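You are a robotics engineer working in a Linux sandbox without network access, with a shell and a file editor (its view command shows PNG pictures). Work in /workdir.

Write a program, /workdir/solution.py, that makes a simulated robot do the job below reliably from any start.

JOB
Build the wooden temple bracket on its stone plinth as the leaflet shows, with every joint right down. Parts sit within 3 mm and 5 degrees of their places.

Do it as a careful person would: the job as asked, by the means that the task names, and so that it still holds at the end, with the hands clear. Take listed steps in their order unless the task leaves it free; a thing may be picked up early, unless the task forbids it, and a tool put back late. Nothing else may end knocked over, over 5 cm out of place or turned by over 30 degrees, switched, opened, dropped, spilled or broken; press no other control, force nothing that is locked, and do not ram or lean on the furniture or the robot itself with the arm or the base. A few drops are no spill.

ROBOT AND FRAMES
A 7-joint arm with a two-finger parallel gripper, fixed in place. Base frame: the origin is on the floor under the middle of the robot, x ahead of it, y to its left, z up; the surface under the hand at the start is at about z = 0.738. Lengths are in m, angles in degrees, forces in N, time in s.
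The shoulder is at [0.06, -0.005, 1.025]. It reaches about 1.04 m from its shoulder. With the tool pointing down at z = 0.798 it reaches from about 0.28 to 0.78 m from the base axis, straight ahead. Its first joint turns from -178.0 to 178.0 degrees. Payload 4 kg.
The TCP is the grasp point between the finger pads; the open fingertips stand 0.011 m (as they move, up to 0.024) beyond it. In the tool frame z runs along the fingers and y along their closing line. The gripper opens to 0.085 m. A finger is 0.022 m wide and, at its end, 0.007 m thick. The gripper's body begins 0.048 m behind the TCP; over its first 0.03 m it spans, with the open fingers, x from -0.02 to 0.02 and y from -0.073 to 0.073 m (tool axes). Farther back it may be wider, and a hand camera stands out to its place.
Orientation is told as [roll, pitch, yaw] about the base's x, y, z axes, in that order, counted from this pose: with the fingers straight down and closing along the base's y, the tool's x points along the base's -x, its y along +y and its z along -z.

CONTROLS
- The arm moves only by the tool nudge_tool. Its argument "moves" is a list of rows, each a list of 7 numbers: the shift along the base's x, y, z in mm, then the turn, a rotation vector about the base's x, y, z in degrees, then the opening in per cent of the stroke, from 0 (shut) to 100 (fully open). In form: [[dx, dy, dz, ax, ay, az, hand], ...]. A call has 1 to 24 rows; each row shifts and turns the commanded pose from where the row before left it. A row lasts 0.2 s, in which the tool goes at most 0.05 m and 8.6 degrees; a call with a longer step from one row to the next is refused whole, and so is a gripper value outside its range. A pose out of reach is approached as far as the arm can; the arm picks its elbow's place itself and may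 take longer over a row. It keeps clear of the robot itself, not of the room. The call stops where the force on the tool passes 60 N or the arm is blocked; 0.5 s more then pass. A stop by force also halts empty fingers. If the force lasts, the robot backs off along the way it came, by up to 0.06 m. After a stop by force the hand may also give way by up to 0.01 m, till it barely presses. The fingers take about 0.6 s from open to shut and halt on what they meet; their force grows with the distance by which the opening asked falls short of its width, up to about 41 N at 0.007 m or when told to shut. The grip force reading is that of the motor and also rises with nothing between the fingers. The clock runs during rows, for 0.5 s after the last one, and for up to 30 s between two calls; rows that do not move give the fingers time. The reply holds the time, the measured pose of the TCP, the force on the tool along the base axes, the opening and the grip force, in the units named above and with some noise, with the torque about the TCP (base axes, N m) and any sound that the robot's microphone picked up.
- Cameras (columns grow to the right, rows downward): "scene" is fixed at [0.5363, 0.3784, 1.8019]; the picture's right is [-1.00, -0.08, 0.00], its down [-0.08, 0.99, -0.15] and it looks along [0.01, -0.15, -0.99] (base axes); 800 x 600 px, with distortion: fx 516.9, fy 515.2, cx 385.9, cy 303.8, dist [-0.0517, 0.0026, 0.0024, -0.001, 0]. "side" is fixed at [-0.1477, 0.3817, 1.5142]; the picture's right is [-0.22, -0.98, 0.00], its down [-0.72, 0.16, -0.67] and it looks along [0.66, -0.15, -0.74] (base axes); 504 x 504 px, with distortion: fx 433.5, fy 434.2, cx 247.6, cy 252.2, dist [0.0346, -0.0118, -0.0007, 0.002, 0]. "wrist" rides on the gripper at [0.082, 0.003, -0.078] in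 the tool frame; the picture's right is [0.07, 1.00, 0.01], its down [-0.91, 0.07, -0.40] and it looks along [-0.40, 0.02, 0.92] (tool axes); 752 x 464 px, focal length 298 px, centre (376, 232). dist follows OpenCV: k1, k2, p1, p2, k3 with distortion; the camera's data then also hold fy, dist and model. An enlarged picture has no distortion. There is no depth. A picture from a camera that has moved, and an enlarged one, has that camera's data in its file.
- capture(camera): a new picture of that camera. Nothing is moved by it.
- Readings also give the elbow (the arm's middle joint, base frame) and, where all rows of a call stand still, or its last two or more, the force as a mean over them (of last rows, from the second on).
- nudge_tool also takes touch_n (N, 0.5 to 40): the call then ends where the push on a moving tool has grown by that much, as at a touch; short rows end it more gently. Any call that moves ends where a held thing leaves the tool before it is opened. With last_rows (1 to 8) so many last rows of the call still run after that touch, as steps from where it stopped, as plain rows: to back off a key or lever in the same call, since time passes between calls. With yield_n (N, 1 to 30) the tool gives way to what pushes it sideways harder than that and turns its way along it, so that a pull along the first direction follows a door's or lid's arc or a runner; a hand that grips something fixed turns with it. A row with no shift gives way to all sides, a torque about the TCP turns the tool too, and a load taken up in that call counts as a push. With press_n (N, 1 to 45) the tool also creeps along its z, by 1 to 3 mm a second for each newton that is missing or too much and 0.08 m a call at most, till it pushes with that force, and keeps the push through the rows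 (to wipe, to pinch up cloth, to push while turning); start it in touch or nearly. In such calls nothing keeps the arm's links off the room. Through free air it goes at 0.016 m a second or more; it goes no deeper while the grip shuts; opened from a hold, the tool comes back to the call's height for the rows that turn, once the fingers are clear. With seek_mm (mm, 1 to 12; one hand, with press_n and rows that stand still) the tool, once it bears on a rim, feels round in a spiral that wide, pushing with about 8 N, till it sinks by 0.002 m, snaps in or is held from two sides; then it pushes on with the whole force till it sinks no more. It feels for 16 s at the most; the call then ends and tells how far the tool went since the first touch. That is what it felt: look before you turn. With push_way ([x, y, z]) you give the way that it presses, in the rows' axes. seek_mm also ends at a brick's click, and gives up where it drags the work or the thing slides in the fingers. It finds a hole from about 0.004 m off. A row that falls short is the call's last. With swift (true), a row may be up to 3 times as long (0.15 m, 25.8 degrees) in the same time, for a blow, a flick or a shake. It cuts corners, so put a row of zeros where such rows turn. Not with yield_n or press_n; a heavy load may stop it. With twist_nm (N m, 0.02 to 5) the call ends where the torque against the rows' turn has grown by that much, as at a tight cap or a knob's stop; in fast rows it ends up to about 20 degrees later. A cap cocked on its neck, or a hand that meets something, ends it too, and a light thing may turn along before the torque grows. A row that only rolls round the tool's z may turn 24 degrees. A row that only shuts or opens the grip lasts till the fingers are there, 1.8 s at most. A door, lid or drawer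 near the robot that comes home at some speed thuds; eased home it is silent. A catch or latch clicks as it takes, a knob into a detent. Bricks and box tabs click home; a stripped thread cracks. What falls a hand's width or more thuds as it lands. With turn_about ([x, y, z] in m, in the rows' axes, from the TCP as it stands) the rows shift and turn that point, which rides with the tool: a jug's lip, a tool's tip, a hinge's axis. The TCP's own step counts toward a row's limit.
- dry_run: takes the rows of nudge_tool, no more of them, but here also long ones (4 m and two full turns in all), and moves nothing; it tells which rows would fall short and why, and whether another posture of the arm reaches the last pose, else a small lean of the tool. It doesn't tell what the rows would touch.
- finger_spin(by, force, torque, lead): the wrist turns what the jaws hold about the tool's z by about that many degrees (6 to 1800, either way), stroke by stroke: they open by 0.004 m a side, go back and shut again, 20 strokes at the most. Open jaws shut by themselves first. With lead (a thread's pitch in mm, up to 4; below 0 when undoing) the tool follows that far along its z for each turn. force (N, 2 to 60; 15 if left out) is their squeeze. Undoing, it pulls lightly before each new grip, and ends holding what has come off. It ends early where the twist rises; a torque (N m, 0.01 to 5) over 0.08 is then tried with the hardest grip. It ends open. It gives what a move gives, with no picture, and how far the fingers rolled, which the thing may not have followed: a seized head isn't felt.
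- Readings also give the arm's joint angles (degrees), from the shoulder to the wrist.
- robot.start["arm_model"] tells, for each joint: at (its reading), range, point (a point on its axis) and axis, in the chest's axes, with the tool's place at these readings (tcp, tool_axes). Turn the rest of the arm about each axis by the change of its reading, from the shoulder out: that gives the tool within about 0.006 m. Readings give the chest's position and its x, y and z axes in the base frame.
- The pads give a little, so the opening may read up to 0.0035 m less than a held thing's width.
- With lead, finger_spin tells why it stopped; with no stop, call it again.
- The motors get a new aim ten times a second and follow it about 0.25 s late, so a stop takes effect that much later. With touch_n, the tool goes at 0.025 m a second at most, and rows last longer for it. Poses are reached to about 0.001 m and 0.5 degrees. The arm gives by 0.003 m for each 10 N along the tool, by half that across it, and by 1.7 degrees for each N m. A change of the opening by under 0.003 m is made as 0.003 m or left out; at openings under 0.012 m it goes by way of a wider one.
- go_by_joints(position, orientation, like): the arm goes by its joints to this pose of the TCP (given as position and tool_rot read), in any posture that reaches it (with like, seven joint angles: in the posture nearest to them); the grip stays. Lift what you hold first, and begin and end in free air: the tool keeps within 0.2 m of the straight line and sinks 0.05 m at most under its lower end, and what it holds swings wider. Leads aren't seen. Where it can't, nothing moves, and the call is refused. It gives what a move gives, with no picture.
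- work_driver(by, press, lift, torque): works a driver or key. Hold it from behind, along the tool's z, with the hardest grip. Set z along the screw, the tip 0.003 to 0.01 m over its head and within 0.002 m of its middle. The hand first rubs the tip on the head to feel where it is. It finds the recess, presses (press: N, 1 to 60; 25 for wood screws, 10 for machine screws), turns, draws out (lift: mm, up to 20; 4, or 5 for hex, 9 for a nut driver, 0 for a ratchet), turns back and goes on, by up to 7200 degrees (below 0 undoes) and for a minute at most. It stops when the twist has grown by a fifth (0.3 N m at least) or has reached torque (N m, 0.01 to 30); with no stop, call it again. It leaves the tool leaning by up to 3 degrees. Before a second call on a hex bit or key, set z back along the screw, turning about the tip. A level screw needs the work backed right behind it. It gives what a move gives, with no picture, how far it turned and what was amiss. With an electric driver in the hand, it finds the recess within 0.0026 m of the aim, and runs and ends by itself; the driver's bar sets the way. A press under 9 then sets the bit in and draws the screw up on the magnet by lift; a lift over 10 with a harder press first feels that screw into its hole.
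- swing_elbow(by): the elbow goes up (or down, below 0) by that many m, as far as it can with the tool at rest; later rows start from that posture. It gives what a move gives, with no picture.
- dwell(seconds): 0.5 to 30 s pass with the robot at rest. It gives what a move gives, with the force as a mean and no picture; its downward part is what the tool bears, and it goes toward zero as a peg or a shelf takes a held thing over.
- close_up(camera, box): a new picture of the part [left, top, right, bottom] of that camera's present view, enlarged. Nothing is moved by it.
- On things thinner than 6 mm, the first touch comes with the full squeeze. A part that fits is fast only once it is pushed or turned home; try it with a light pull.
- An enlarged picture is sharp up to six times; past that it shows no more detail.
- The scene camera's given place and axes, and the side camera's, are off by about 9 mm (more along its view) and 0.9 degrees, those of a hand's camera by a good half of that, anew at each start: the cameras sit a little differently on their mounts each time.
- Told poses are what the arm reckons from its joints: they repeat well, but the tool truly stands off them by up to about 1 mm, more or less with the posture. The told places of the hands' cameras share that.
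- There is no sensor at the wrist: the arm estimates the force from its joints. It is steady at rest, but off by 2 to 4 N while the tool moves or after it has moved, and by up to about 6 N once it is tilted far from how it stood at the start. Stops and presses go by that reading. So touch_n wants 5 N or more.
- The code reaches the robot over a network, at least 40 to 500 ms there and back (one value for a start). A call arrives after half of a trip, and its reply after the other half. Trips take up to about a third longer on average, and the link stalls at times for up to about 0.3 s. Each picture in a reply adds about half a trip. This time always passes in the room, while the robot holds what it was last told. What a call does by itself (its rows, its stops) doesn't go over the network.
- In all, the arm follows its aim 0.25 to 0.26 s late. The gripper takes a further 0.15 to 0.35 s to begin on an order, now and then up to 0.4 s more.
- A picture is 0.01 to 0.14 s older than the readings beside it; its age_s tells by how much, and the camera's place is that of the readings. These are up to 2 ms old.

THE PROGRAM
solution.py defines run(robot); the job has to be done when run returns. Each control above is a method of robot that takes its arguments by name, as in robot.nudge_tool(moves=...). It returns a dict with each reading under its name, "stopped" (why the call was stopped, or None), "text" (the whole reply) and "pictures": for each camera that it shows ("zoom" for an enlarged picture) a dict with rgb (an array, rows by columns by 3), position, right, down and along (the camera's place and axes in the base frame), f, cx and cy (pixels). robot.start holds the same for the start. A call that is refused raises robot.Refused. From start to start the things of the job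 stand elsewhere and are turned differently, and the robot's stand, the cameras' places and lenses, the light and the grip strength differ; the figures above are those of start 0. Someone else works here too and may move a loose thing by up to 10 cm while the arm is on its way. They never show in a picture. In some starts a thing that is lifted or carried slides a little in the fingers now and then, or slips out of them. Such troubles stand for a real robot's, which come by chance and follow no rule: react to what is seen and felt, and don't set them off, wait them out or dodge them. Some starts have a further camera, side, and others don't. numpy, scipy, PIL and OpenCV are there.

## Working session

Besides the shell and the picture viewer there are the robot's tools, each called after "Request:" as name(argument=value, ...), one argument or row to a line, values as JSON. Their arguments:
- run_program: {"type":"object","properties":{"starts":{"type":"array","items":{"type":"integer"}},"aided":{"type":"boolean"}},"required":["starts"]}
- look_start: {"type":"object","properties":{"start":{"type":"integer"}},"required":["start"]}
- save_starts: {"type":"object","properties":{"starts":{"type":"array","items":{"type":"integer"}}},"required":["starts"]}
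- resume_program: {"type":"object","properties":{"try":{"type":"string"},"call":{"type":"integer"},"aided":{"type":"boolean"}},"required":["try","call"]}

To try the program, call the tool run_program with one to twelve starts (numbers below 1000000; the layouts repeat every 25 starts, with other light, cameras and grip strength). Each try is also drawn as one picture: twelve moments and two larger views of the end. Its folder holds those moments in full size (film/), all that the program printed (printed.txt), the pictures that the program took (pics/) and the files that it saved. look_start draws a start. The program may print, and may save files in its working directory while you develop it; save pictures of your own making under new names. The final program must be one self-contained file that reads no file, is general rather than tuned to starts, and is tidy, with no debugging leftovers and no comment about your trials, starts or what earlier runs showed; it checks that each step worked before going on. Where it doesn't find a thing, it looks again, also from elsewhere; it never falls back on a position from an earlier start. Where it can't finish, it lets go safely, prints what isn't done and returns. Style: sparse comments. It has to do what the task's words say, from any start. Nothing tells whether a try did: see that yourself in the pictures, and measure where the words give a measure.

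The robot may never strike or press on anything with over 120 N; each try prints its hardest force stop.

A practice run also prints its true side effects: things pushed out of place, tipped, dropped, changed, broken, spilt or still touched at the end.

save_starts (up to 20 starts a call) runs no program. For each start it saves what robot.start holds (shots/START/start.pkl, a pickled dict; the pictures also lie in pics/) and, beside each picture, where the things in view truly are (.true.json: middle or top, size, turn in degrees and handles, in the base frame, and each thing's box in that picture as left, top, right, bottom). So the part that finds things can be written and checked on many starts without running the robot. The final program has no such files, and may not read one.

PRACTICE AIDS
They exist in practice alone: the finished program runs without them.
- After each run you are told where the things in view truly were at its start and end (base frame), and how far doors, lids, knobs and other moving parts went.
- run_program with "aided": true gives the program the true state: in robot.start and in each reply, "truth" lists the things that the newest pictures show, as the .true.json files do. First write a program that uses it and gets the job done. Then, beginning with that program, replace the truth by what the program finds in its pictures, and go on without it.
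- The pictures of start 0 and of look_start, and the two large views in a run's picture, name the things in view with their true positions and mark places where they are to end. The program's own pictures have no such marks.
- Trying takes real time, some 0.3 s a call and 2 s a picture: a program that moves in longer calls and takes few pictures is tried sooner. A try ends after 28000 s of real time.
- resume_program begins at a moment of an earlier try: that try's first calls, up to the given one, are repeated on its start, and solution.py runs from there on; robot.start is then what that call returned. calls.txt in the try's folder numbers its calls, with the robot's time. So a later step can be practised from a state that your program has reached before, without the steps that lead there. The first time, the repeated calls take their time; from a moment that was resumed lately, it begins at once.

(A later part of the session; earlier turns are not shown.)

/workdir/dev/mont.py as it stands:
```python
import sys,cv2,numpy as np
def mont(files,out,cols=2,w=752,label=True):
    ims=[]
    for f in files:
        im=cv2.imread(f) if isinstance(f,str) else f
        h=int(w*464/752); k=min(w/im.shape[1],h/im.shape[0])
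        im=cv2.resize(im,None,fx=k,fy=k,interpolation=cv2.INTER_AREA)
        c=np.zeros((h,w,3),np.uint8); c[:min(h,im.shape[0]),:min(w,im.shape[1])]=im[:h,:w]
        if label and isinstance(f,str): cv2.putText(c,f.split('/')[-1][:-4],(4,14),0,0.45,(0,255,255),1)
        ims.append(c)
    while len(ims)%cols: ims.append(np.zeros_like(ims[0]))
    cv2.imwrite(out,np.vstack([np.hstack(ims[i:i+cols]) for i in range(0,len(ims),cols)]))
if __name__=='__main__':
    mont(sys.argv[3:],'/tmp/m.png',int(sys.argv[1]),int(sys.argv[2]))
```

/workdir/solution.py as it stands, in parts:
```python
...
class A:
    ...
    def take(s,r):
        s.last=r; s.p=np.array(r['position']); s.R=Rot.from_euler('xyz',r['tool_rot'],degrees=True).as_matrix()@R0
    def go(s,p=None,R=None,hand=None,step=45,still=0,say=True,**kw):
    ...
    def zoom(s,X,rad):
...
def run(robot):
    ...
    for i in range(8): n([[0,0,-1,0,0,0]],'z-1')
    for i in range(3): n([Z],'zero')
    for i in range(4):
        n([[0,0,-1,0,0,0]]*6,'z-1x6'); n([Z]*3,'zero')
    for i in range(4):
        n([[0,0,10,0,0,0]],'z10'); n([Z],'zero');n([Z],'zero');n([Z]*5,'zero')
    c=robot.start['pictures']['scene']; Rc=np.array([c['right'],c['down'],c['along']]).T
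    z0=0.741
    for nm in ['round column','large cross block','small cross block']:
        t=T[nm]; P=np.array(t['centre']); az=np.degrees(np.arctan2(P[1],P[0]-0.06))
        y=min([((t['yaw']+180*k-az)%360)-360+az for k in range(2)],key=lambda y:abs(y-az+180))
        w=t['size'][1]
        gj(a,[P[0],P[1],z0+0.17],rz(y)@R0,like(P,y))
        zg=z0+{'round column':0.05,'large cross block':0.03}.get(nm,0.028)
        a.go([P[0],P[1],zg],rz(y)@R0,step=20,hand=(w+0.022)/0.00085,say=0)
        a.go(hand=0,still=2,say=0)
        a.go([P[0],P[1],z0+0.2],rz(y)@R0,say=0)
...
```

View /tmp/m.png

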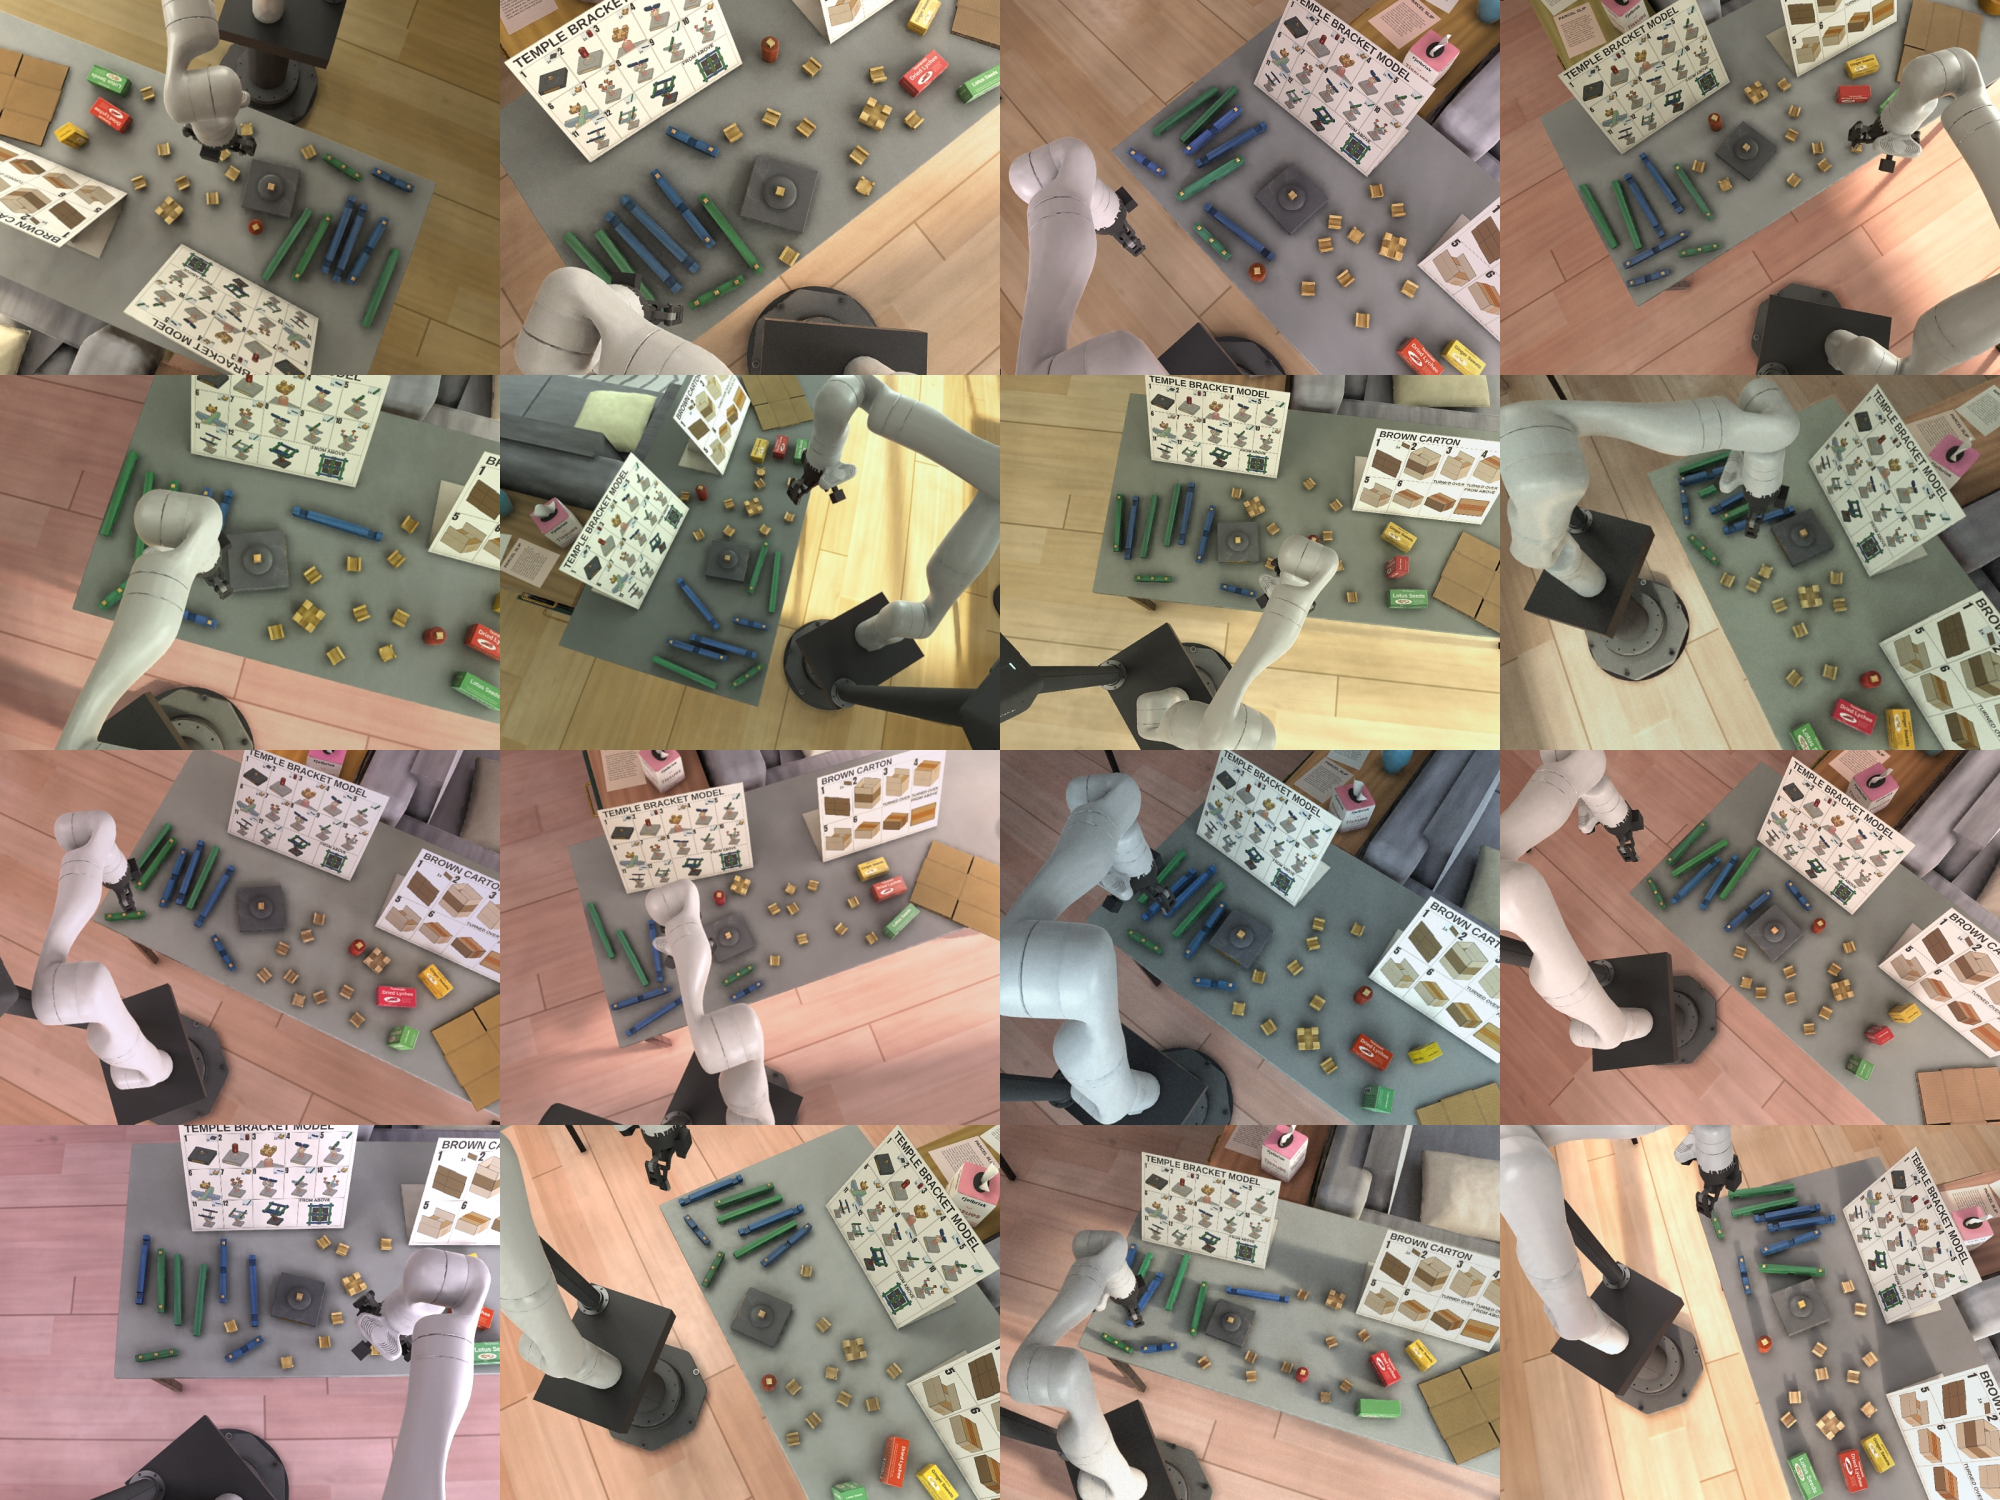

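```bash
cd /workdir; mkdir -p src
cat > src/a_geom.py <<'EOF'
"""Builds the temple bracket on its plinth. Lengths are in mm, angles in degrees."""
import itertools

import cv2
import numpy as np
from scipy import ndimage
from scipy.spatial import ConvexHull, cKDTree
from scipy.spatial.transform import Rotation

X, Y, Z = np.eye(3)


class Trouble(Exception):
    """A step that did not work."""


def unit(v):
    return v / (np.linalg.norm(v, axis=-1, keepdims=True) + 1e-12)


def wrap(angle, period=360.0):
    return (angle + period / 2) % period - period / 2


def heading(v):
    return np.degrees(np.arctan2(v[1], v[0]))


def frame(origin=(0, 0, 0), axes=np.eye(3)):
    T = np.eye(4)
    T[:3, :3], T[:3, 3] = axes, origin
    return T


def turn(vector):
    return frame(axes=cv2.Rodrigues(np.radians(np.asarray(vector, float)))[0])


def turn_of(T):
    return Rotation.from_matrix(T[:3, :3]).as_rotvec(degrees=True)


def inverse(T):
    return frame(-T[:3, :3].T @ T[:3, 3], T[:3, :3].T)


def apply(T, points):
    return np.asarray(points, float) @ T[:3, :3].T + T[:3, 3]


def about(point, T):
    return frame(point) @ T @ frame(-np.asarray(point))


def raised(T, height):
    return frame(height * Z) @ T


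def tilt_of(T):
    return np.degrees(np.arccos(np.clip(T[2, 2], -1, 1)))


def span(reach, step):
    n = int(round(reach / step))
    return np.arange(-n, n + 1) * step


def box(xs, ys, zs):
    return np.array(list(itertools.product(xs, ys, zs)), float)


class Solids:
    """A union of convex solids."""

    def __init__(self, solids):
        self.solids = [np.asarray(s, float) for s in solids]
        self.hulls = [ConvexHull(s) for s in self.solids]
        planes = [np.unique(h.equations.round(6), axis=0) for h in self.hulls]
        self.first = np.cumsum([0] + [len(p) for p in planes[:-1]])
        self.planes = np.vstack(planes)
        self.corners = np.vstack(self.solids)
        self.low, self.high = self.corners.min(0), self.corners.max(0)
        self.middle = (self.low + self.high) / 2

    def depths(self, points):
        return points @ self.planes[:, :3].T + self.planes[:, 3]

    def distance(self, points):
        return np.maximum.reduceat(self.depths(points), self.first, axis=1).min(1)

    def hides(self, points, eye, shrink):
        """Tells for each point whether the line from it to the eye passes through a solid."""
        rays = eye - points + 1e-9
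        ends = (self.low + shrink - points) / rays, (self.high - shrink - points) / rays
        near = np.maximum(np.minimum(*ends).max(1), 0) < np.maximum(*ends).min(1)
        if near.any():
            slope = rays[near] @ self.planes[:, :3].T + 1e-12
            cut = -(self.depths(points[near]) + shrink) / slope
            enter = np.maximum.reduceat(np.where(slope < 0, cut, 0), self.first, axis=1)
            leave = np.minimum.reduceat(np.where(slope > 0, cut, 1), self.first, axis=1)
            near[near] = (enter < leave).any(1)
        return near


class Shape(Solids):
    """A part's form at nominal size, with points along its edges for matching pictures."""

    def __init__(self, colour, symmetry, body, pegs=()):
        super().__init__(list(body) + list(pegs))
        self.colour, self.symmetry = colour, symmetry
        self.colours = [colour] * len(body) + ["wood"] * len(pegs)
        self.body = Solids(body)
        self.is_bar = self.high[0] > 2 * self.high[1]
        point, way, left, right = np.concatenate([e for h in self.hulls for e in self.edges(h)], axis=1)
        ring = np.radians(np.arange(2.6, 360, 5))
        across = np.cross(way, left)
        filled = np.mean([self.distance(point + 0.05 * (np.cos(a) * left + np.sin(a) * across)) < 0
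                          for a in ring], axis=0)
        real = (np.abs(filled - 0.5) > 0.01) & (filled < 0.95)
        self.points, self.ways, self.left, self.right = point[real], way[real], left[real], right[real]
        bend = (self.left * self.right).sum(1)
        self.sharp = bend < 0.8
        self.convex = filled[real] < 0.5
        # Edges are slightly rounded, so they show a little inside the ideal corner.
        self.inset = -0.08 * ((1 - bend) * self.convex)[:, None] * unit(self.left + self.right)

    @staticmethod
    def edges(hull):
        normals = hull.equations[:, :3]
        for i, k in itertools.product(range(len(normals)), range(3)):
            j = hull.neighbors[i, k]
            if j > i and normals[i] @ normals[j] < 0.999:
                a, b = hull.points[np.delete(hull.simplices[i], k)]
                length = np.linalg.norm(b - a)
                n = int(round(min(length / 2, 2.5 * length ** 0.5)))
                if length > 2.2:
                    t = (np.arange(n)[:, None] + 0.75) / (n + 0.5)
                    yield np.array(np.broadcast_arrays(a + t * (b - a), unit(b - a), normals[i], normals[j]))


HALF, SLOT, CHAMFER = 9.0, 9.4, 1.2
INNER, OUTER = 43.0, 82.0
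SLAB, BOSS = 30.0, 36.0


def stack(*levels):
    return np.vstack([box((-r, r), (-r, r), [z]) for r, z in levels])


def drum(radius, low, high, fillet):
    a = np.radians(np.arange(0, 360, 10))
    rim = [(radius - fillet * (1 - np.cos(b)), high - fillet * (1 - np.sin(b))) for b in np.radians([0, 30, 60, 90])]
    return np.vstack([np.c_[r * np.cos(a), r * np.sin(a), 0 * a + z] for r, z in [(radius, low)] + rim])


def peg(x, half, low, high):
    return stack((half, low), (half, high - CHAMFER), (half - CHAMFER, high)) + x * X


def block(foot, half, waist, floor, top, crossed):
    def ear(inner, z):
        return box((inner, half) if crossed else (-half, half), (inner, half), [z])

    one = np.vstack([ear(SLOT, floor), ear(SLOT, top - CHAMFER), ear(SLOT + CHAMFER, top)])
    ears = [one * (x, y, 1) for x in ((1, -1) if crossed else (1,)) for y in (1, -1)]
    return Shape("wood", 90 if crossed else 180, [stack((foot, 0), (half, waist), (half, floor))] + ears)


def bar(colour, height, end, notches, pegs=()):
    """Blue bars are notched from above, green ones from below."""
    mouth, back = (height, 0) if colour == "blue" else (0, height)
    lip = mouth + CHAMFER * np.sign(back - mouth)

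    def cheek(x, side):
        return [(x + side * SLOT, back), (x + side * SLOT, lip), (x + side * (SLOT + CHAMFER), mouth)]

    starts = [[(-x, z) for x, z in end]] + [cheek(x, 1) for x in notches]
    stops = [cheek(x, -1) for x in notches] + [end]
    outlines = [a + b for a, b in zip(starts, stops)]
    outlines += [list(itertools.product((x - SLOT, x + SLOT), (back, height / 2))) for x in notches]
    body = [[(x, y, z) for x, z in outline for y in (-HALF, HALF)] for outline in outlines]
    return Shape(colour, 180, body, [peg(x, 4, height, height + 6) for x in pegs])


def bracket_arm(colour, half, pegs):
    end = [(half - x, z) for x, z in ((0, 24), (0, 16), (1.7, 10.6), (5.8, 5.8), (13, 1.8), (24, 0))]
    return bar(colour, 24, end, [0], pegs)


def beam(colour):
    return bar(colour, 20, [(106, 20), (106, 5), (102, 0)], [-OUTER, OUTER])


SHAPES = {
    "plinth": Shape("stone", 360, [stack((65, 0), (65, SLAB)), drum(30, SLAB, BOSS, 1.5)], [peg(0, 7, BOSS, 48)]),
    "column": Shape("red", 90, [drum(19, 0, 52, 1.5)], [peg(0, 7, 52, 62)]),
    "large cross block": block(19, 26, 11, 18, 30, True),
    "small cross block": block(11.5, 15, 7, 12, 20, True),
    "grooved block": block(11.5, 15, 7, 12, 20, False),
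    "short blue arm": bracket_arm("blue", 58, (-INNER, INNER)),
    "short green arm": bracket_arm("green", 58, (-INNER, 0, INNER)),
    "long blue arm": bracket_arm("blue", 97, (-OUTER, OUTER)),
    "long green arm": bracket_arm("green", 97, (-OUTER, OUTER)),
    "blue beam": beam("blue"),
    "green beam": beam("green"),
}


class Part:
    def __init__(self, kind, pose, scale):
        self.kind, self.shape, self.pose, self.scale = kind, SHAPES[kind], pose, scale
        self.quality = 0.0

    def at(self, pose):
        return Part(self.kind, pose, self.scale)

    def world(self, points):
        return apply(self.pose, np.asarray(points) * self.scale)

    def local(self, points):
        return apply(inverse(self.pose), points) / self.scale

    @property
    def centre(self):
        return self.world(self.shape.middle)

    @property
    def corners(self):
        return self.world(self.shape.corners)

    def hides(self, points, eye):
        return self.shape.hides(self.local(points), self.local(eye), 0.15)


def fingertip(opening):
    """How far the fingertips stand beyond the TCP."""
    return np.sqrt(57 ** 2 - (opening / 2 - 5) ** 2) - 32.5


def finger_boxes(opening):
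    y, tip = opening / 2, fingertip(opening)
    side = [box((-11, 11), (y, y + 7), (tip - 38, tip)),
            box((-7.5, 7.5), (y + 7, y + 13.5), (tip - 38, tip - 6.5)),
            box((-14, 14), (y, y + 22), (tip - 50, tip - 37)),
            box((-20, 20), (0, y + 33), (-70, tip - 42))]
    return side + [b * (1, -1, 1) for b in side]
EOF
cat > src/b_fit.py <<'EOF'


class Mount:
    """The correction from a camera's told place to its true one."""

    def __init__(self):
        self.error = np.eye(4)


class View:
    def __init__(self, picture, mount, tool=None, opening=85.0):
        self.f, self.centre = picture["f"], np.array([picture["cx"], picture["cy"]], float)
        self.matrix = np.array([[self.f, 0, self.centre[0]], [0, self.f, self.centre[1]], [0, 0, 1]])
        self.rgb = np.ascontiguousarray(picture["rgb"], np.uint8)
        self.size = np.array(self.rgb.shape[1::-1])
        if picture.get("dist") is not None:
            lens = self.matrix.copy()
            lens[1, 1] = picture.get("fy", self.f)
            self.rgb = cv2.undistort(self.rgb, lens, np.array(picture["dist"], float), None, self.matrix)
        u, _, vt = np.linalg.svd(np.array([picture["right"], picture["down"], picture["along"]]).T)
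        self.told = frame(1000 * np.array(picture["position"]), u @ vt)
        self.mount, self.tool = mount, tool
        self.drift = np.zeros(3)
        self.fingers = None if tool is None else Solids(finger_boxes(opening))

    @property
    def pose(self):
        return frame(self.drift) @ self.told @ self.mount.error

    @property
    def eye(self):
        return self.pose[:3, 3]

    def project(self, points):
        q = apply(inverse(self.pose), points)
        return self.centre + self.f * q[..., :2] / np.maximum(q[..., 2:], 1.0)

    def ground(self, pixels, height):
        q = (np.asarray(pixels, float) - self.centre) / self.f
        rays = np.concatenate([q, np.ones_like(q[..., :1])], axis=-1) @ self.pose[:3, :3].T
        return self.eye + rays * ((height - self.eye[2]) / rays[..., 2])[..., None]

    def pixel_size(self, point):
        return max(apply(inverse(self.pose), point)[2], 30.0) / self.f

    def shows(self, points, parts=()):
        pixels = self.project(points)
        seen = ((pixels > 3) & (pixels < self.size - 4)).all(1)
        eye = self.eye
        if self.fingers is not None and seen.any():
            back = inverse(self.tool)
            seen[seen] = ~self.fingers.hides(apply(back, points[seen]), apply(back, eye), -0.7)
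        for part in parts:
            if seen.any():
                seen[seen] = ~part.hides(points[seen], eye)
        return seen

    def sample(self, pixels):
        maps = pixels.reshape(len(pixels), -1, 2).astype(np.float32)
        colours = cv2.remap(self.rgb, maps, None, cv2.INTER_LINEAR, borderMode=cv2.BORDER_REPLICATE)
        return colours.reshape(pixels.shape[:-1] + (3,)).astype(np.float32)


class Trace:
    """A part's visible edge points in one view, with the picture's contrast across each."""

    def __init__(self, view, part, others, reach, stride=1):
        self.view, self.part = view, part
        shape = part.shape
        sight = part.local(view.eye) - shape.points
        left, right = (sight * shape.left).sum(1) > 0, (sight * shape.right).sum(1) > 0
        outline = (left != right) & shape.convex
        end_on = np.abs((unit(sight) * shape.ways).sum(1)) > 0.96
        index = np.flatnonzero((outline | (shape.sharp & (left | right))) & ~end_on)[::stride]
        index = index[view.shows(part.world(shape.points[index]), [part] + [p for p in others if p is not part])]
        self.count = len(index)
        if not self.count:
            return
        self.index, self.outline = index, outline[index]
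        self.points = shape.points[index] + shape.inset[index]
        self.weight = np.where(self.outline, 1.0, 0.5)
        world = part.world(self.points)
        self.origin = view.project(world)
        along = unit(view.project(part.world(self.points + 0.1 * shape.ways[index])) - self.origin)
        self.normal = along[:, ::-1] * (1, -1)
        self.mm = apply(inverse(view.pose), world)[:, 2] / view.f
        self.pixel = float(np.median(self.mm))
        self.half = int(reach / self.pixel) + 4
        steps = np.arange(-self.half - 1, self.half + 2)
        line = self.origin[:, None] + steps[:, None] * self.normal[:, None]
        colours = np.mean([view.sample(line + k * along[:, None]) for k in (-2, -1, 0, 1, 2)], axis=0)
        change = ndimage.gaussian_filter1d(colours, 0.9, axis=1, order=1, mode="nearest")[:, 1:-1]
        grey = change.mean(2)
        level = ndimage.uniform_filter1d(colours.mean(2), 15, axis=1, mode="nearest")[:, 1:-1]
        self.contrast = np.sqrt(grey ** 2 + 2 * ((change - grey[..., None]) ** 2).sum(2)) / (level + 30)
        self.noise = max(2.5 * np.percentile(self.contrast, 35), 0.006)
        excess = np.maximum(self.contrast - self.noise, 0)
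        self.strength = excess / (excess + 0.025)
        before, here, after = self.contrast[:, :-2], self.contrast[:, 1:-1], self.contrast[:, 2:]
        self.peaks = self.strength[:, 1:-1] * ((here > before) & (here >= after))
        self.places = steps[2:-2] + np.clip(0.5 * (after - before) / np.maximum(2 * here - before - after, 1e-9), -1, 1)

    def offsets(self, world):
        return ((self.view.project(world) - self.origin) * self.normal).sum(-1)

    def slopes(self, world):
        """Pixels across the edge for each mm that a point moves in the base frame."""
        pose = self.view.pose
        q = apply(inverse(pose), world)
        slope = np.c_[self.normal, -(self.normal * q[:, :2]).sum(1) / q[:, 2]]
        return (slope * self.view.f / q[:, 2:]) @ pose[:3, :3].T

    def match(self, world, tolerance):
        """Gives the way to the likeliest picture edge, in mm, and how far to trust it."""
        gaps = (self.places - self.offsets(world)[:, None]) * self.mm[:, None]
        trust = self.peaks * np.exp(-0.5 * (gaps / max(tolerance, 0.8 * self.pixel)) ** 2)
        best = np.arange(self.count), trust.argmax(1)
        return gaps[best], trust[best]

    def agreement(self):
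        """Sums of matched and of all edge weight, apart for edges along and across the part."""
        trust = self.match(self.part.world(self.points), 0.3)[1]
        weight = np.where(self.outline, 1.0, 0.25)
        lengthwise = (np.abs(self.part.shape.ways[self.index, 0]) > 0.7).astype(int)
        return np.array([np.bincount(lengthwise, w, 2) for w in (weight * np.minimum(trust / 0.4, 1), weight)])


def trace_all(views, parts, others, reach, stride=1):
    scenery = list(parts) + [p for p in others if p not in parts]
    traces = [Trace(view, part, scenery, reach, stride) for view in views for part in parts]
    return [t for t in traces if t.count >= 6]


class Freedom:
    """A small rigid motion that a fit may give some parts, in the axes of a frame, with its likely size."""

    def __init__(self, parts, axes, spread):
        self.parts, self.axes, self.spread = list(parts), axes, np.array(spread, float) + 1e-5
        self.total = np.zeros(len(self.spread))

    def affects(self, trace):
        return trace.part in self.parts

    def columns(self, trace, world, slopes):
        return self.twist_columns(self.axes, world, slopes)

    @staticmethod
    def twist_columns(axes, world, slopes):
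        return np.c_[slopes @ axes[:3, :3], np.radians(np.cross(world - axes[:3, 3], slopes) @ axes[:3, :3])]

    def motion(self, step):
        return self.axes @ frame(step[:3]) @ turn(step[3:]) @ inverse(self.axes)

    def advance(self, step):
        motion = self.motion(step)
        for part in self.parts:
            part.pose = motion @ part.pose
        self.axes = self.axes @ frame(step[:3])


class MountFreedom(Freedom):
    def __init__(self, mount, spread):
        super().__init__([], None, spread)
        self.mount = mount

    def affects(self, trace):
        return trace.view.mount is self.mount

    def columns(self, trace, world, slopes):
        return -self.twist_columns(trace.view.pose, world, slopes)

    def advance(self, step):
        self.mount.error = self.mount.error @ frame(step[:3]) @ turn(step[3:])


class DriftFreedom(Freedom):
    """The arm's own error of place in the posture where some views were taken."""

    def __init__(self, views, spread):
        super().__init__([], None, [spread] * 3)
        self.views = views

    def affects(self, trace):
        return trace.view in self.views

    def columns(self, trace, world, slopes):
        return -slopes

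    def advance(self, step):
        for view in self.views:
            view.drift = view.drift + step


class ScaleFreedom(Freedom):
    def __init__(self, parts, spread):
        super().__init__(parts, None, [spread])

    def columns(self, trace, world, slopes):
        return ((world - trace.part.pose[:3, 3]) * slopes).sum(1, keepdims=True)

    def advance(self, step):
        for part in self.parts:
            part.scale *= 1 + step[0]


def loose(part, shift, yaw, height=0.0, tilt=0.0):
    return Freedom([part], frame(part.centre), [shift, shift, height, tilt, tilt, yaw])


def fit(views, parts, freedoms, others=(), rounds=(1.0, 0.4)):
    """Moves the freedoms till the parts' edges lie on the pictures' edges, and rates each part."""
    bounds = np.cumsum([0] + [len(f.spread) for f in freedoms])
    slots = [np.arange(a, b) for a, b in zip(bounds, bounds[1:])]
    stiffness = np.concatenate([f.spread for f in freedoms]) ** -2
    for start in rounds:
        traces = trace_all(views, parts, others, 3 * start + 1)
        for tolerance in start * np.array([1, 1, 0.8, 0.65, 0.5, 0.5]):
            lhs, rhs = np.diag(stiffness), -stiffness * np.concatenate([f.total for f in freedoms])
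            for trace in traces:
                active = [i for i, f in enumerate(freedoms) if f.affects(trace)]
                if active:
                    world = trace.part.world(trace.points)
                    gaps, trust = trace.match(world, tolerance)
                    slopes = trace.slopes(world) * trace.mm[:, None]
                    J = np.hstack([freedoms[i].columns(trace, world, slopes) for i in active])
                    weighted = J.T * (trust * trace.weight / (0.3 ** 2 + (0.7 * trace.pixel) ** 2))
                    index = np.concatenate([slots[i] for i in active])
                    lhs[np.ix_(index, index)] += weighted @ J
                    rhs[index] += weighted @ gaps
            step = np.linalg.solve(lhs, rhs)
            for freedom, slot in zip(freedoms, slots):
                freedom.advance(step[slot])
    for part in parts:
        matched, total = sum((t.agreement() for t in traces if t.part is part), np.zeros((2, 2)))
        share = np.sqrt(total)
        part.evidence = total.sum()
        part.quality = float((matched / (total + 1e-9)) @ share / (share.sum() + 1e-9))


def search(views, freedom, reach, step, others=()):
    """Tries a grid of motions within reach and makes the one that meets most edges; gives its score."""
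    reach = np.array(reach, float)
    corners = apply(inverse(freedom.axes), np.vstack([p.corners for p in freedom.parts]))
    levers = [np.radians(np.linalg.norm(np.delete(corners, k, axis=1), axis=1).max()) for k in range(3)]
    steps = step / np.array([1, 1, 1] + levers)
    travel = np.linalg.norm(reach[:3]) + reach[3:] @ levers
    stride = 1 + sum(len(p.shape.points) for p in freedom.parts) // 500
    traces = trace_all(views, freedom.parts, others, 1.2 * travel + step, stride)
    grid = np.stack(np.meshgrid(*map(span, reach, steps), indexing="ij"), -1).reshape(-1, 6).astype(np.float32)
    scores, total = np.zeros(len(grid)), 5.0
    for trace in traces:
        world = trace.part.world(trace.points)
        J = freedom.columns(trace, world, trace.slopes(world)).astype(np.float32)
        width = max(0.7 * step / trace.pixel, 0.8)
        bell = np.exp(-0.5 * (span(2 * width, 1) / width) ** 2)
        peaks = np.pad(trace.peaks, ((0, 0), (1, 1)))
        table = np.exp(ndimage.grey_dilation(np.log(peaks + 1e-4), structure=np.log(bell)[None])).astype(np.float32)
        rows = np.arange(trace.count) * table.shape[1]
        for k in range(0, len(grid), 4000):
            cells = np.clip(grid[k:k + 4000] @ J.T + (trace.half + 0.5), 0, 2 * trace.half).astype(np.int32)
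            scores[k:k + 4000] += table.ravel()[cells + rows] @ trace.weight.astype(np.float32)
        total += trace.weight.sum()
    scores = scores / total - 0.01 * ((grid / (reach + 1e-9)) ** 2).sum(1)
    freedom.advance(grid[scores.argmax()].astype(float))
    return scores.max()
EOF
cat > dev/lib.py <<'EOF'
import glob,json,sys,os,pickle,time
sys.path.insert(0,'/workdir/dev')
from mont import mont
exec(compile(''.join(open(f).read() for f in sorted(glob.glob('/workdir/src/[a-y]_*.py'))),'/tmp/all.py','exec'))
open('/tmp/all.py','w').write(''.join(open(f).read() for f in sorted(glob.glob('/workdir/src/[a-y]_*.py'))))
np.set_printoptions(precision=2,suppress=True,linewidth=200)
def load(path):
    p=json.load(open(path[:-4]+'.json')); p['rgb']=cv2.imread(path)[...,::-1].copy(); return p
def draw(view,parts,k=1,others=()):
    im=cv2.resize(view.rgb[...,::-1],None,fx=k,fy=k,interpolation=cv2.INTER_CUBIC)
    for t in trace_all([view],parts,others,2):
        g,tr=t.match(t.part.world(t.points),0.3)
        for p,q in zip(t.origin,tr):
            cv2.circle(im,tuple(int(x) for x in ((p+0.5)*k-0.5)*16),12,(255,255,0) if q>0.25 else (255,0,255),-1,cv2.LINE_AA,4)
    return im
NAMES={'stone plinth':'plinth','round column':'column'}
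def truth(i):
    th={}
    for f in glob.glob(f'/workdir/shots/{i}/pics/*.true.json'):
        for t in json.load(open(f))['things']: th[(t['name'],tuple(t['centre']))]=t
    th=list(th.values()); s=[t for t in th if t['name']=='long green arm'][0]['size'][0]/.194
    return [Part(NAMES.get(t['name'],t['name']),frame([1000*t['centre'][0],1000*t['centre'][1],1000*t['foot_top_z'][0]])@turn(t['yaw']*Z),s) for t in th]
EOF
cat > dev/t1.py <<'EOF'
from lib import *
t0=time.time()
parts=truth(11)
parts+= [Part('blue beam',frame([450.4,363.5,741])@turn(48.4*Z),1.0),Part('green beam',frame([321.6,498.5,741])@turn(35*Z),1.0)]
st=pickle.load(open('shots/11/start.pkl','rb')); m=Mount()
DOWN=frame(axes=np.diag([-1.,1,-1]))
he=inverse(frame(1000*np.array(st['position']))@DOWN)@View(st['pictures']['wrist'],m).told
views=[]
for f in sorted(glob.glob('runs/005_start11/pics/*zoom.png')):
    p=load(f)
    if p['position'][2]>1.7: continue
    T=View(p,m).told@inverse(he)
    if T[2,3]<815: continue
    v=View(p,m,T); v.name=f[-12:-9]; v.part=min(parts,key=lambda q:np.linalg.norm(q.centre[:2]-T[:2,3])); views.append(v)
used=list(dict.fromkeys(v.part for v in views))
if __name__=='__main__':
  print(time.time()-t0,{k:len(s.points) for k,s in SHAPES.items()})
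  ims=[]
  for p in used:
    for v in [v for v in views if v.part is p][:3:2]:
        q=p.at(p.pose); t0=time.time()
        sc=search([v],loose(q,1,1),[10,10,0,0,0,6],1.0); t1=time.time()
        fit([v],[q],[loose(q,5,5,5,1)])
        print(p.kind,v.name,'%.2f %.2f'%(sc,q.quality),q.centre-p.centre,turn_of(q.pose@inverse(p.pose)),'%.2f %.2f'%(t1-t0,time.time()-t1))
    ims.append(draw(v,[q]))
  mont(ims[:9],'/tmp/m.png',3,660)
EOF
grep beam runs/005_start11/printed.txt | head -2; PYTHONPATH=dev python3 dev/t1.py
```

```text
blue beam {'centre': array([0.45047345, 0.36338463, 0.75      ]), 'yaw': np.float64(48.36702692692638), 'size': [0.21, 0.018, 0.02]}
green beam {'centre': array([0.321561  , 0.49845045, 0.75      ]), 'yaw': np.float64(37.54193629945288), 'size': [0.21, 0.018, 0.02]}Traceback (most recent call last):
  File "/workdir/dev/t1.py", line 1, in <module>
    from lib import *
  File "/workdir/dev/lib.py", line 3, in <module>
    from mont import mont
  File "/workdir/dev/mont.py", line 1, in <module>
    import sys,cv2,numpy as np
ModuleNotFoundError: No module named 'cv2'
```

View /tmp/m.png

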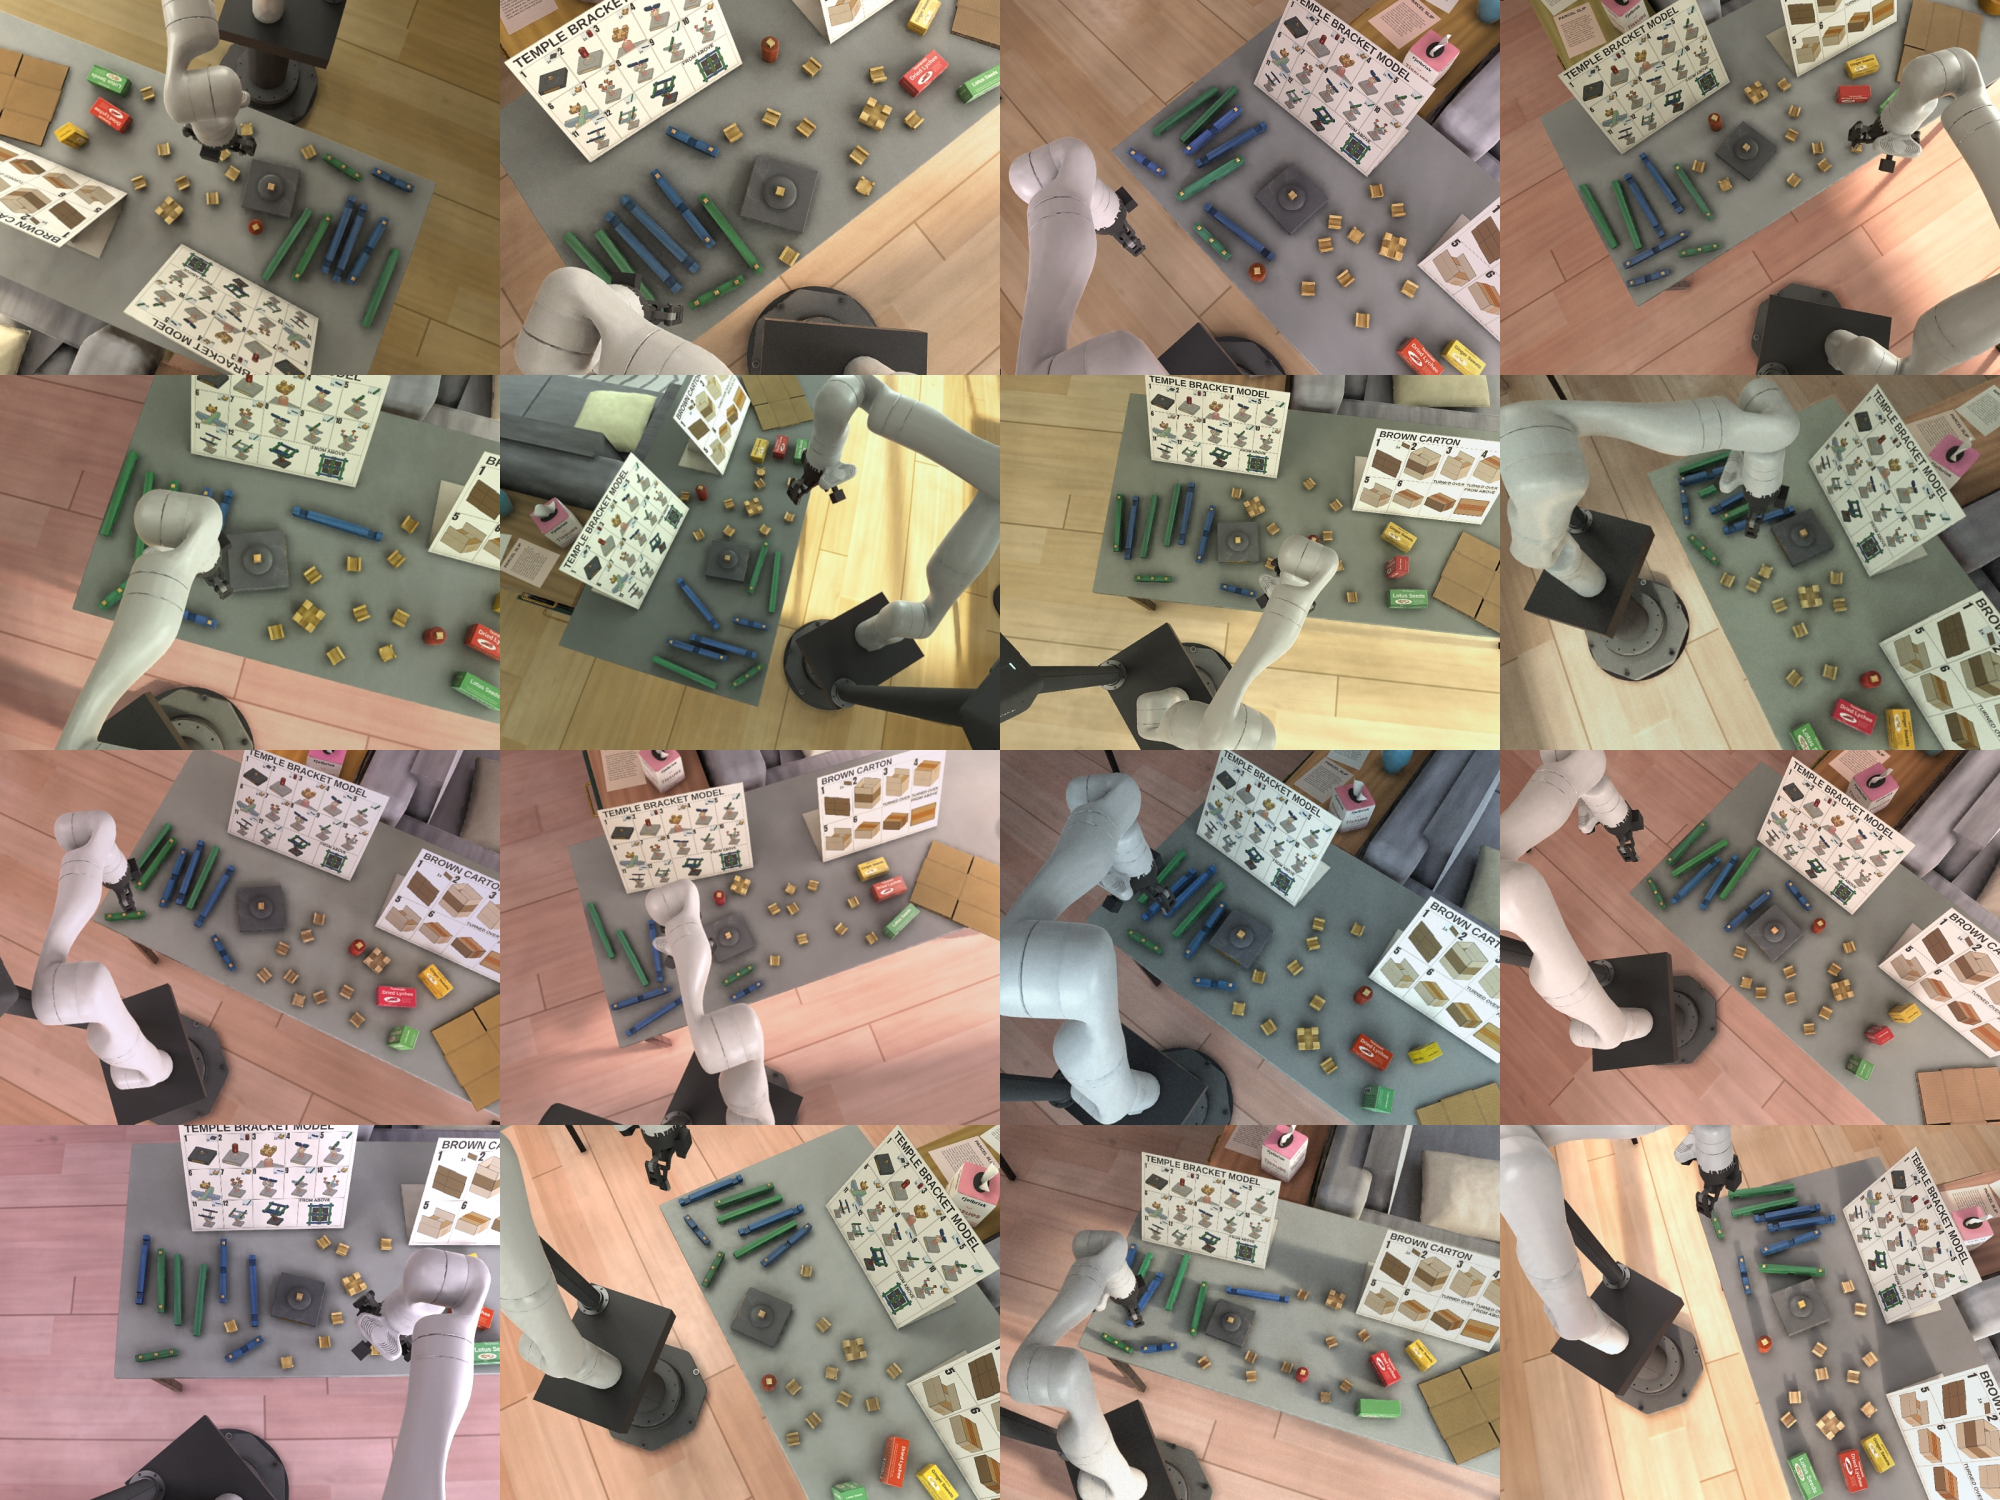

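```bash
cd /workdir; rm -f /tmp/m.png; sed -i 's/turn(35\*Z)/turn(37.5*Z)/' dev/t1.py; python3 dev/t1.py
```

```text
1.2031705379486084 {'plinth': 964, 'column': 1104, 'large cross block': 540, 'small cross block': 300, 'grooved block': 296, 'short blue arm': 518, 'short green arm': 570, 'long blue arm': 574, 'long green arm': 574, 'blue beam': 478, 'green beam': 478}
plinth 004 0.28 0.42 [ 0.08 -6.66  4.76] [-3.44 -0.24 -7.97] 0.03 0.01
plinth 007 0.28 0.43 [6.54 0.51 3.84] [ 0.88 -2.98 -8.51] 0.01 0.01
column 021 0.44 1.00 [ 1.86  0.24 -6.48] [ 0.   -0.25 -0.32] 0.00 0.01
column 026 0.42 0.99 [-1.45  1.2  -6.35] [0.21 0.29 0.08] 0.00 0.01
large cross block 052 0.41 0.97 [ 0.97  1.02 -6.58] [-0.13 -0.19 -0.5 ] 0.02 0.01
large cross block 057 0.38 0.94 [-2.21  0.55 -6.59] [ 0.2   0.22 -0.49] 0.01 0.01
short blue arm 082 0.47 0.95 [ 0.17  1.26 -6.3 ] [ 0.14  0.04 -0.47] 0.01 0.01
short blue arm 085 0.44 0.98 [-1.58  0.61 -6.47] [ 0.38  0.46 -0.43] 0.01 0.01
short green arm 112 0.52 0.89 [-1.72  1.52 -7.35] [ 0.92  0.31 -0.83] 0.01 0.01
short green arm 116 0.47 0.99 [-1.09 -1.24 -6.77] [-0.09  0.31 -0.74] 0.01 0.01
grooved block 143 0.45 0.95 [-0.96  1.48 -6.36] [-0.29 -0.38 -0.05] 0.02 0.01
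grooved block 147 0.48 0.95 [ 0.58 -1.53 -6.27] [-0.61  0.12 -0.16] 0.02 0.01
small cross block 171 0.49 0.95 [ 0.96  0.04 -6.05] [ 0.01 -0.35 -0.09] 0.02 0.01
small cross block 176 0.52 0.97 [-2.2   0.13 -6.13] [ 0.26  0.11 -0.1 ] 0.02 0.01
long blue arm 199 0.49 0.93 [ 0.78  1.66 -6.21] [ 0.27  0.07 -0.05] 0.01 0.01
long blue arm 202 0.43 0.93 [-1.45  0.91 -6.75] [ 0.49  0.39 -0.08] 0.01 0.01
long green arm 228 0.48 0.73 [-2.32 -3.41 -3.31] [ 1.91  0.18 -1.  ] 0.01 0.01
long green arm 231 0.45 0.91 [-1.3   1.41 -6.6 ] [ 0.59  0.38 -0.78] 0.01 0.01
blue beam 256 0.47 0.81 [ 0.06 -0.85 -3.08] [ 0.26  1.78 -0.59] 0.03 0.01
blue beam 260 0.42 0.73 [-1.53 -1.33 -3.03] [ 1.38  2.85 -0.5 ] 0.02 0.01
green beam 285 0.52 0.83 [ 2.55  1.52 -5.38] [ 0.69  0.75 -0.85] 0.01 0.01
green beam 288 0.50 0.93 [ 0.62  1.89 -6.17] [ 1.1   0.85 -0.94] 0.01 0.01
```

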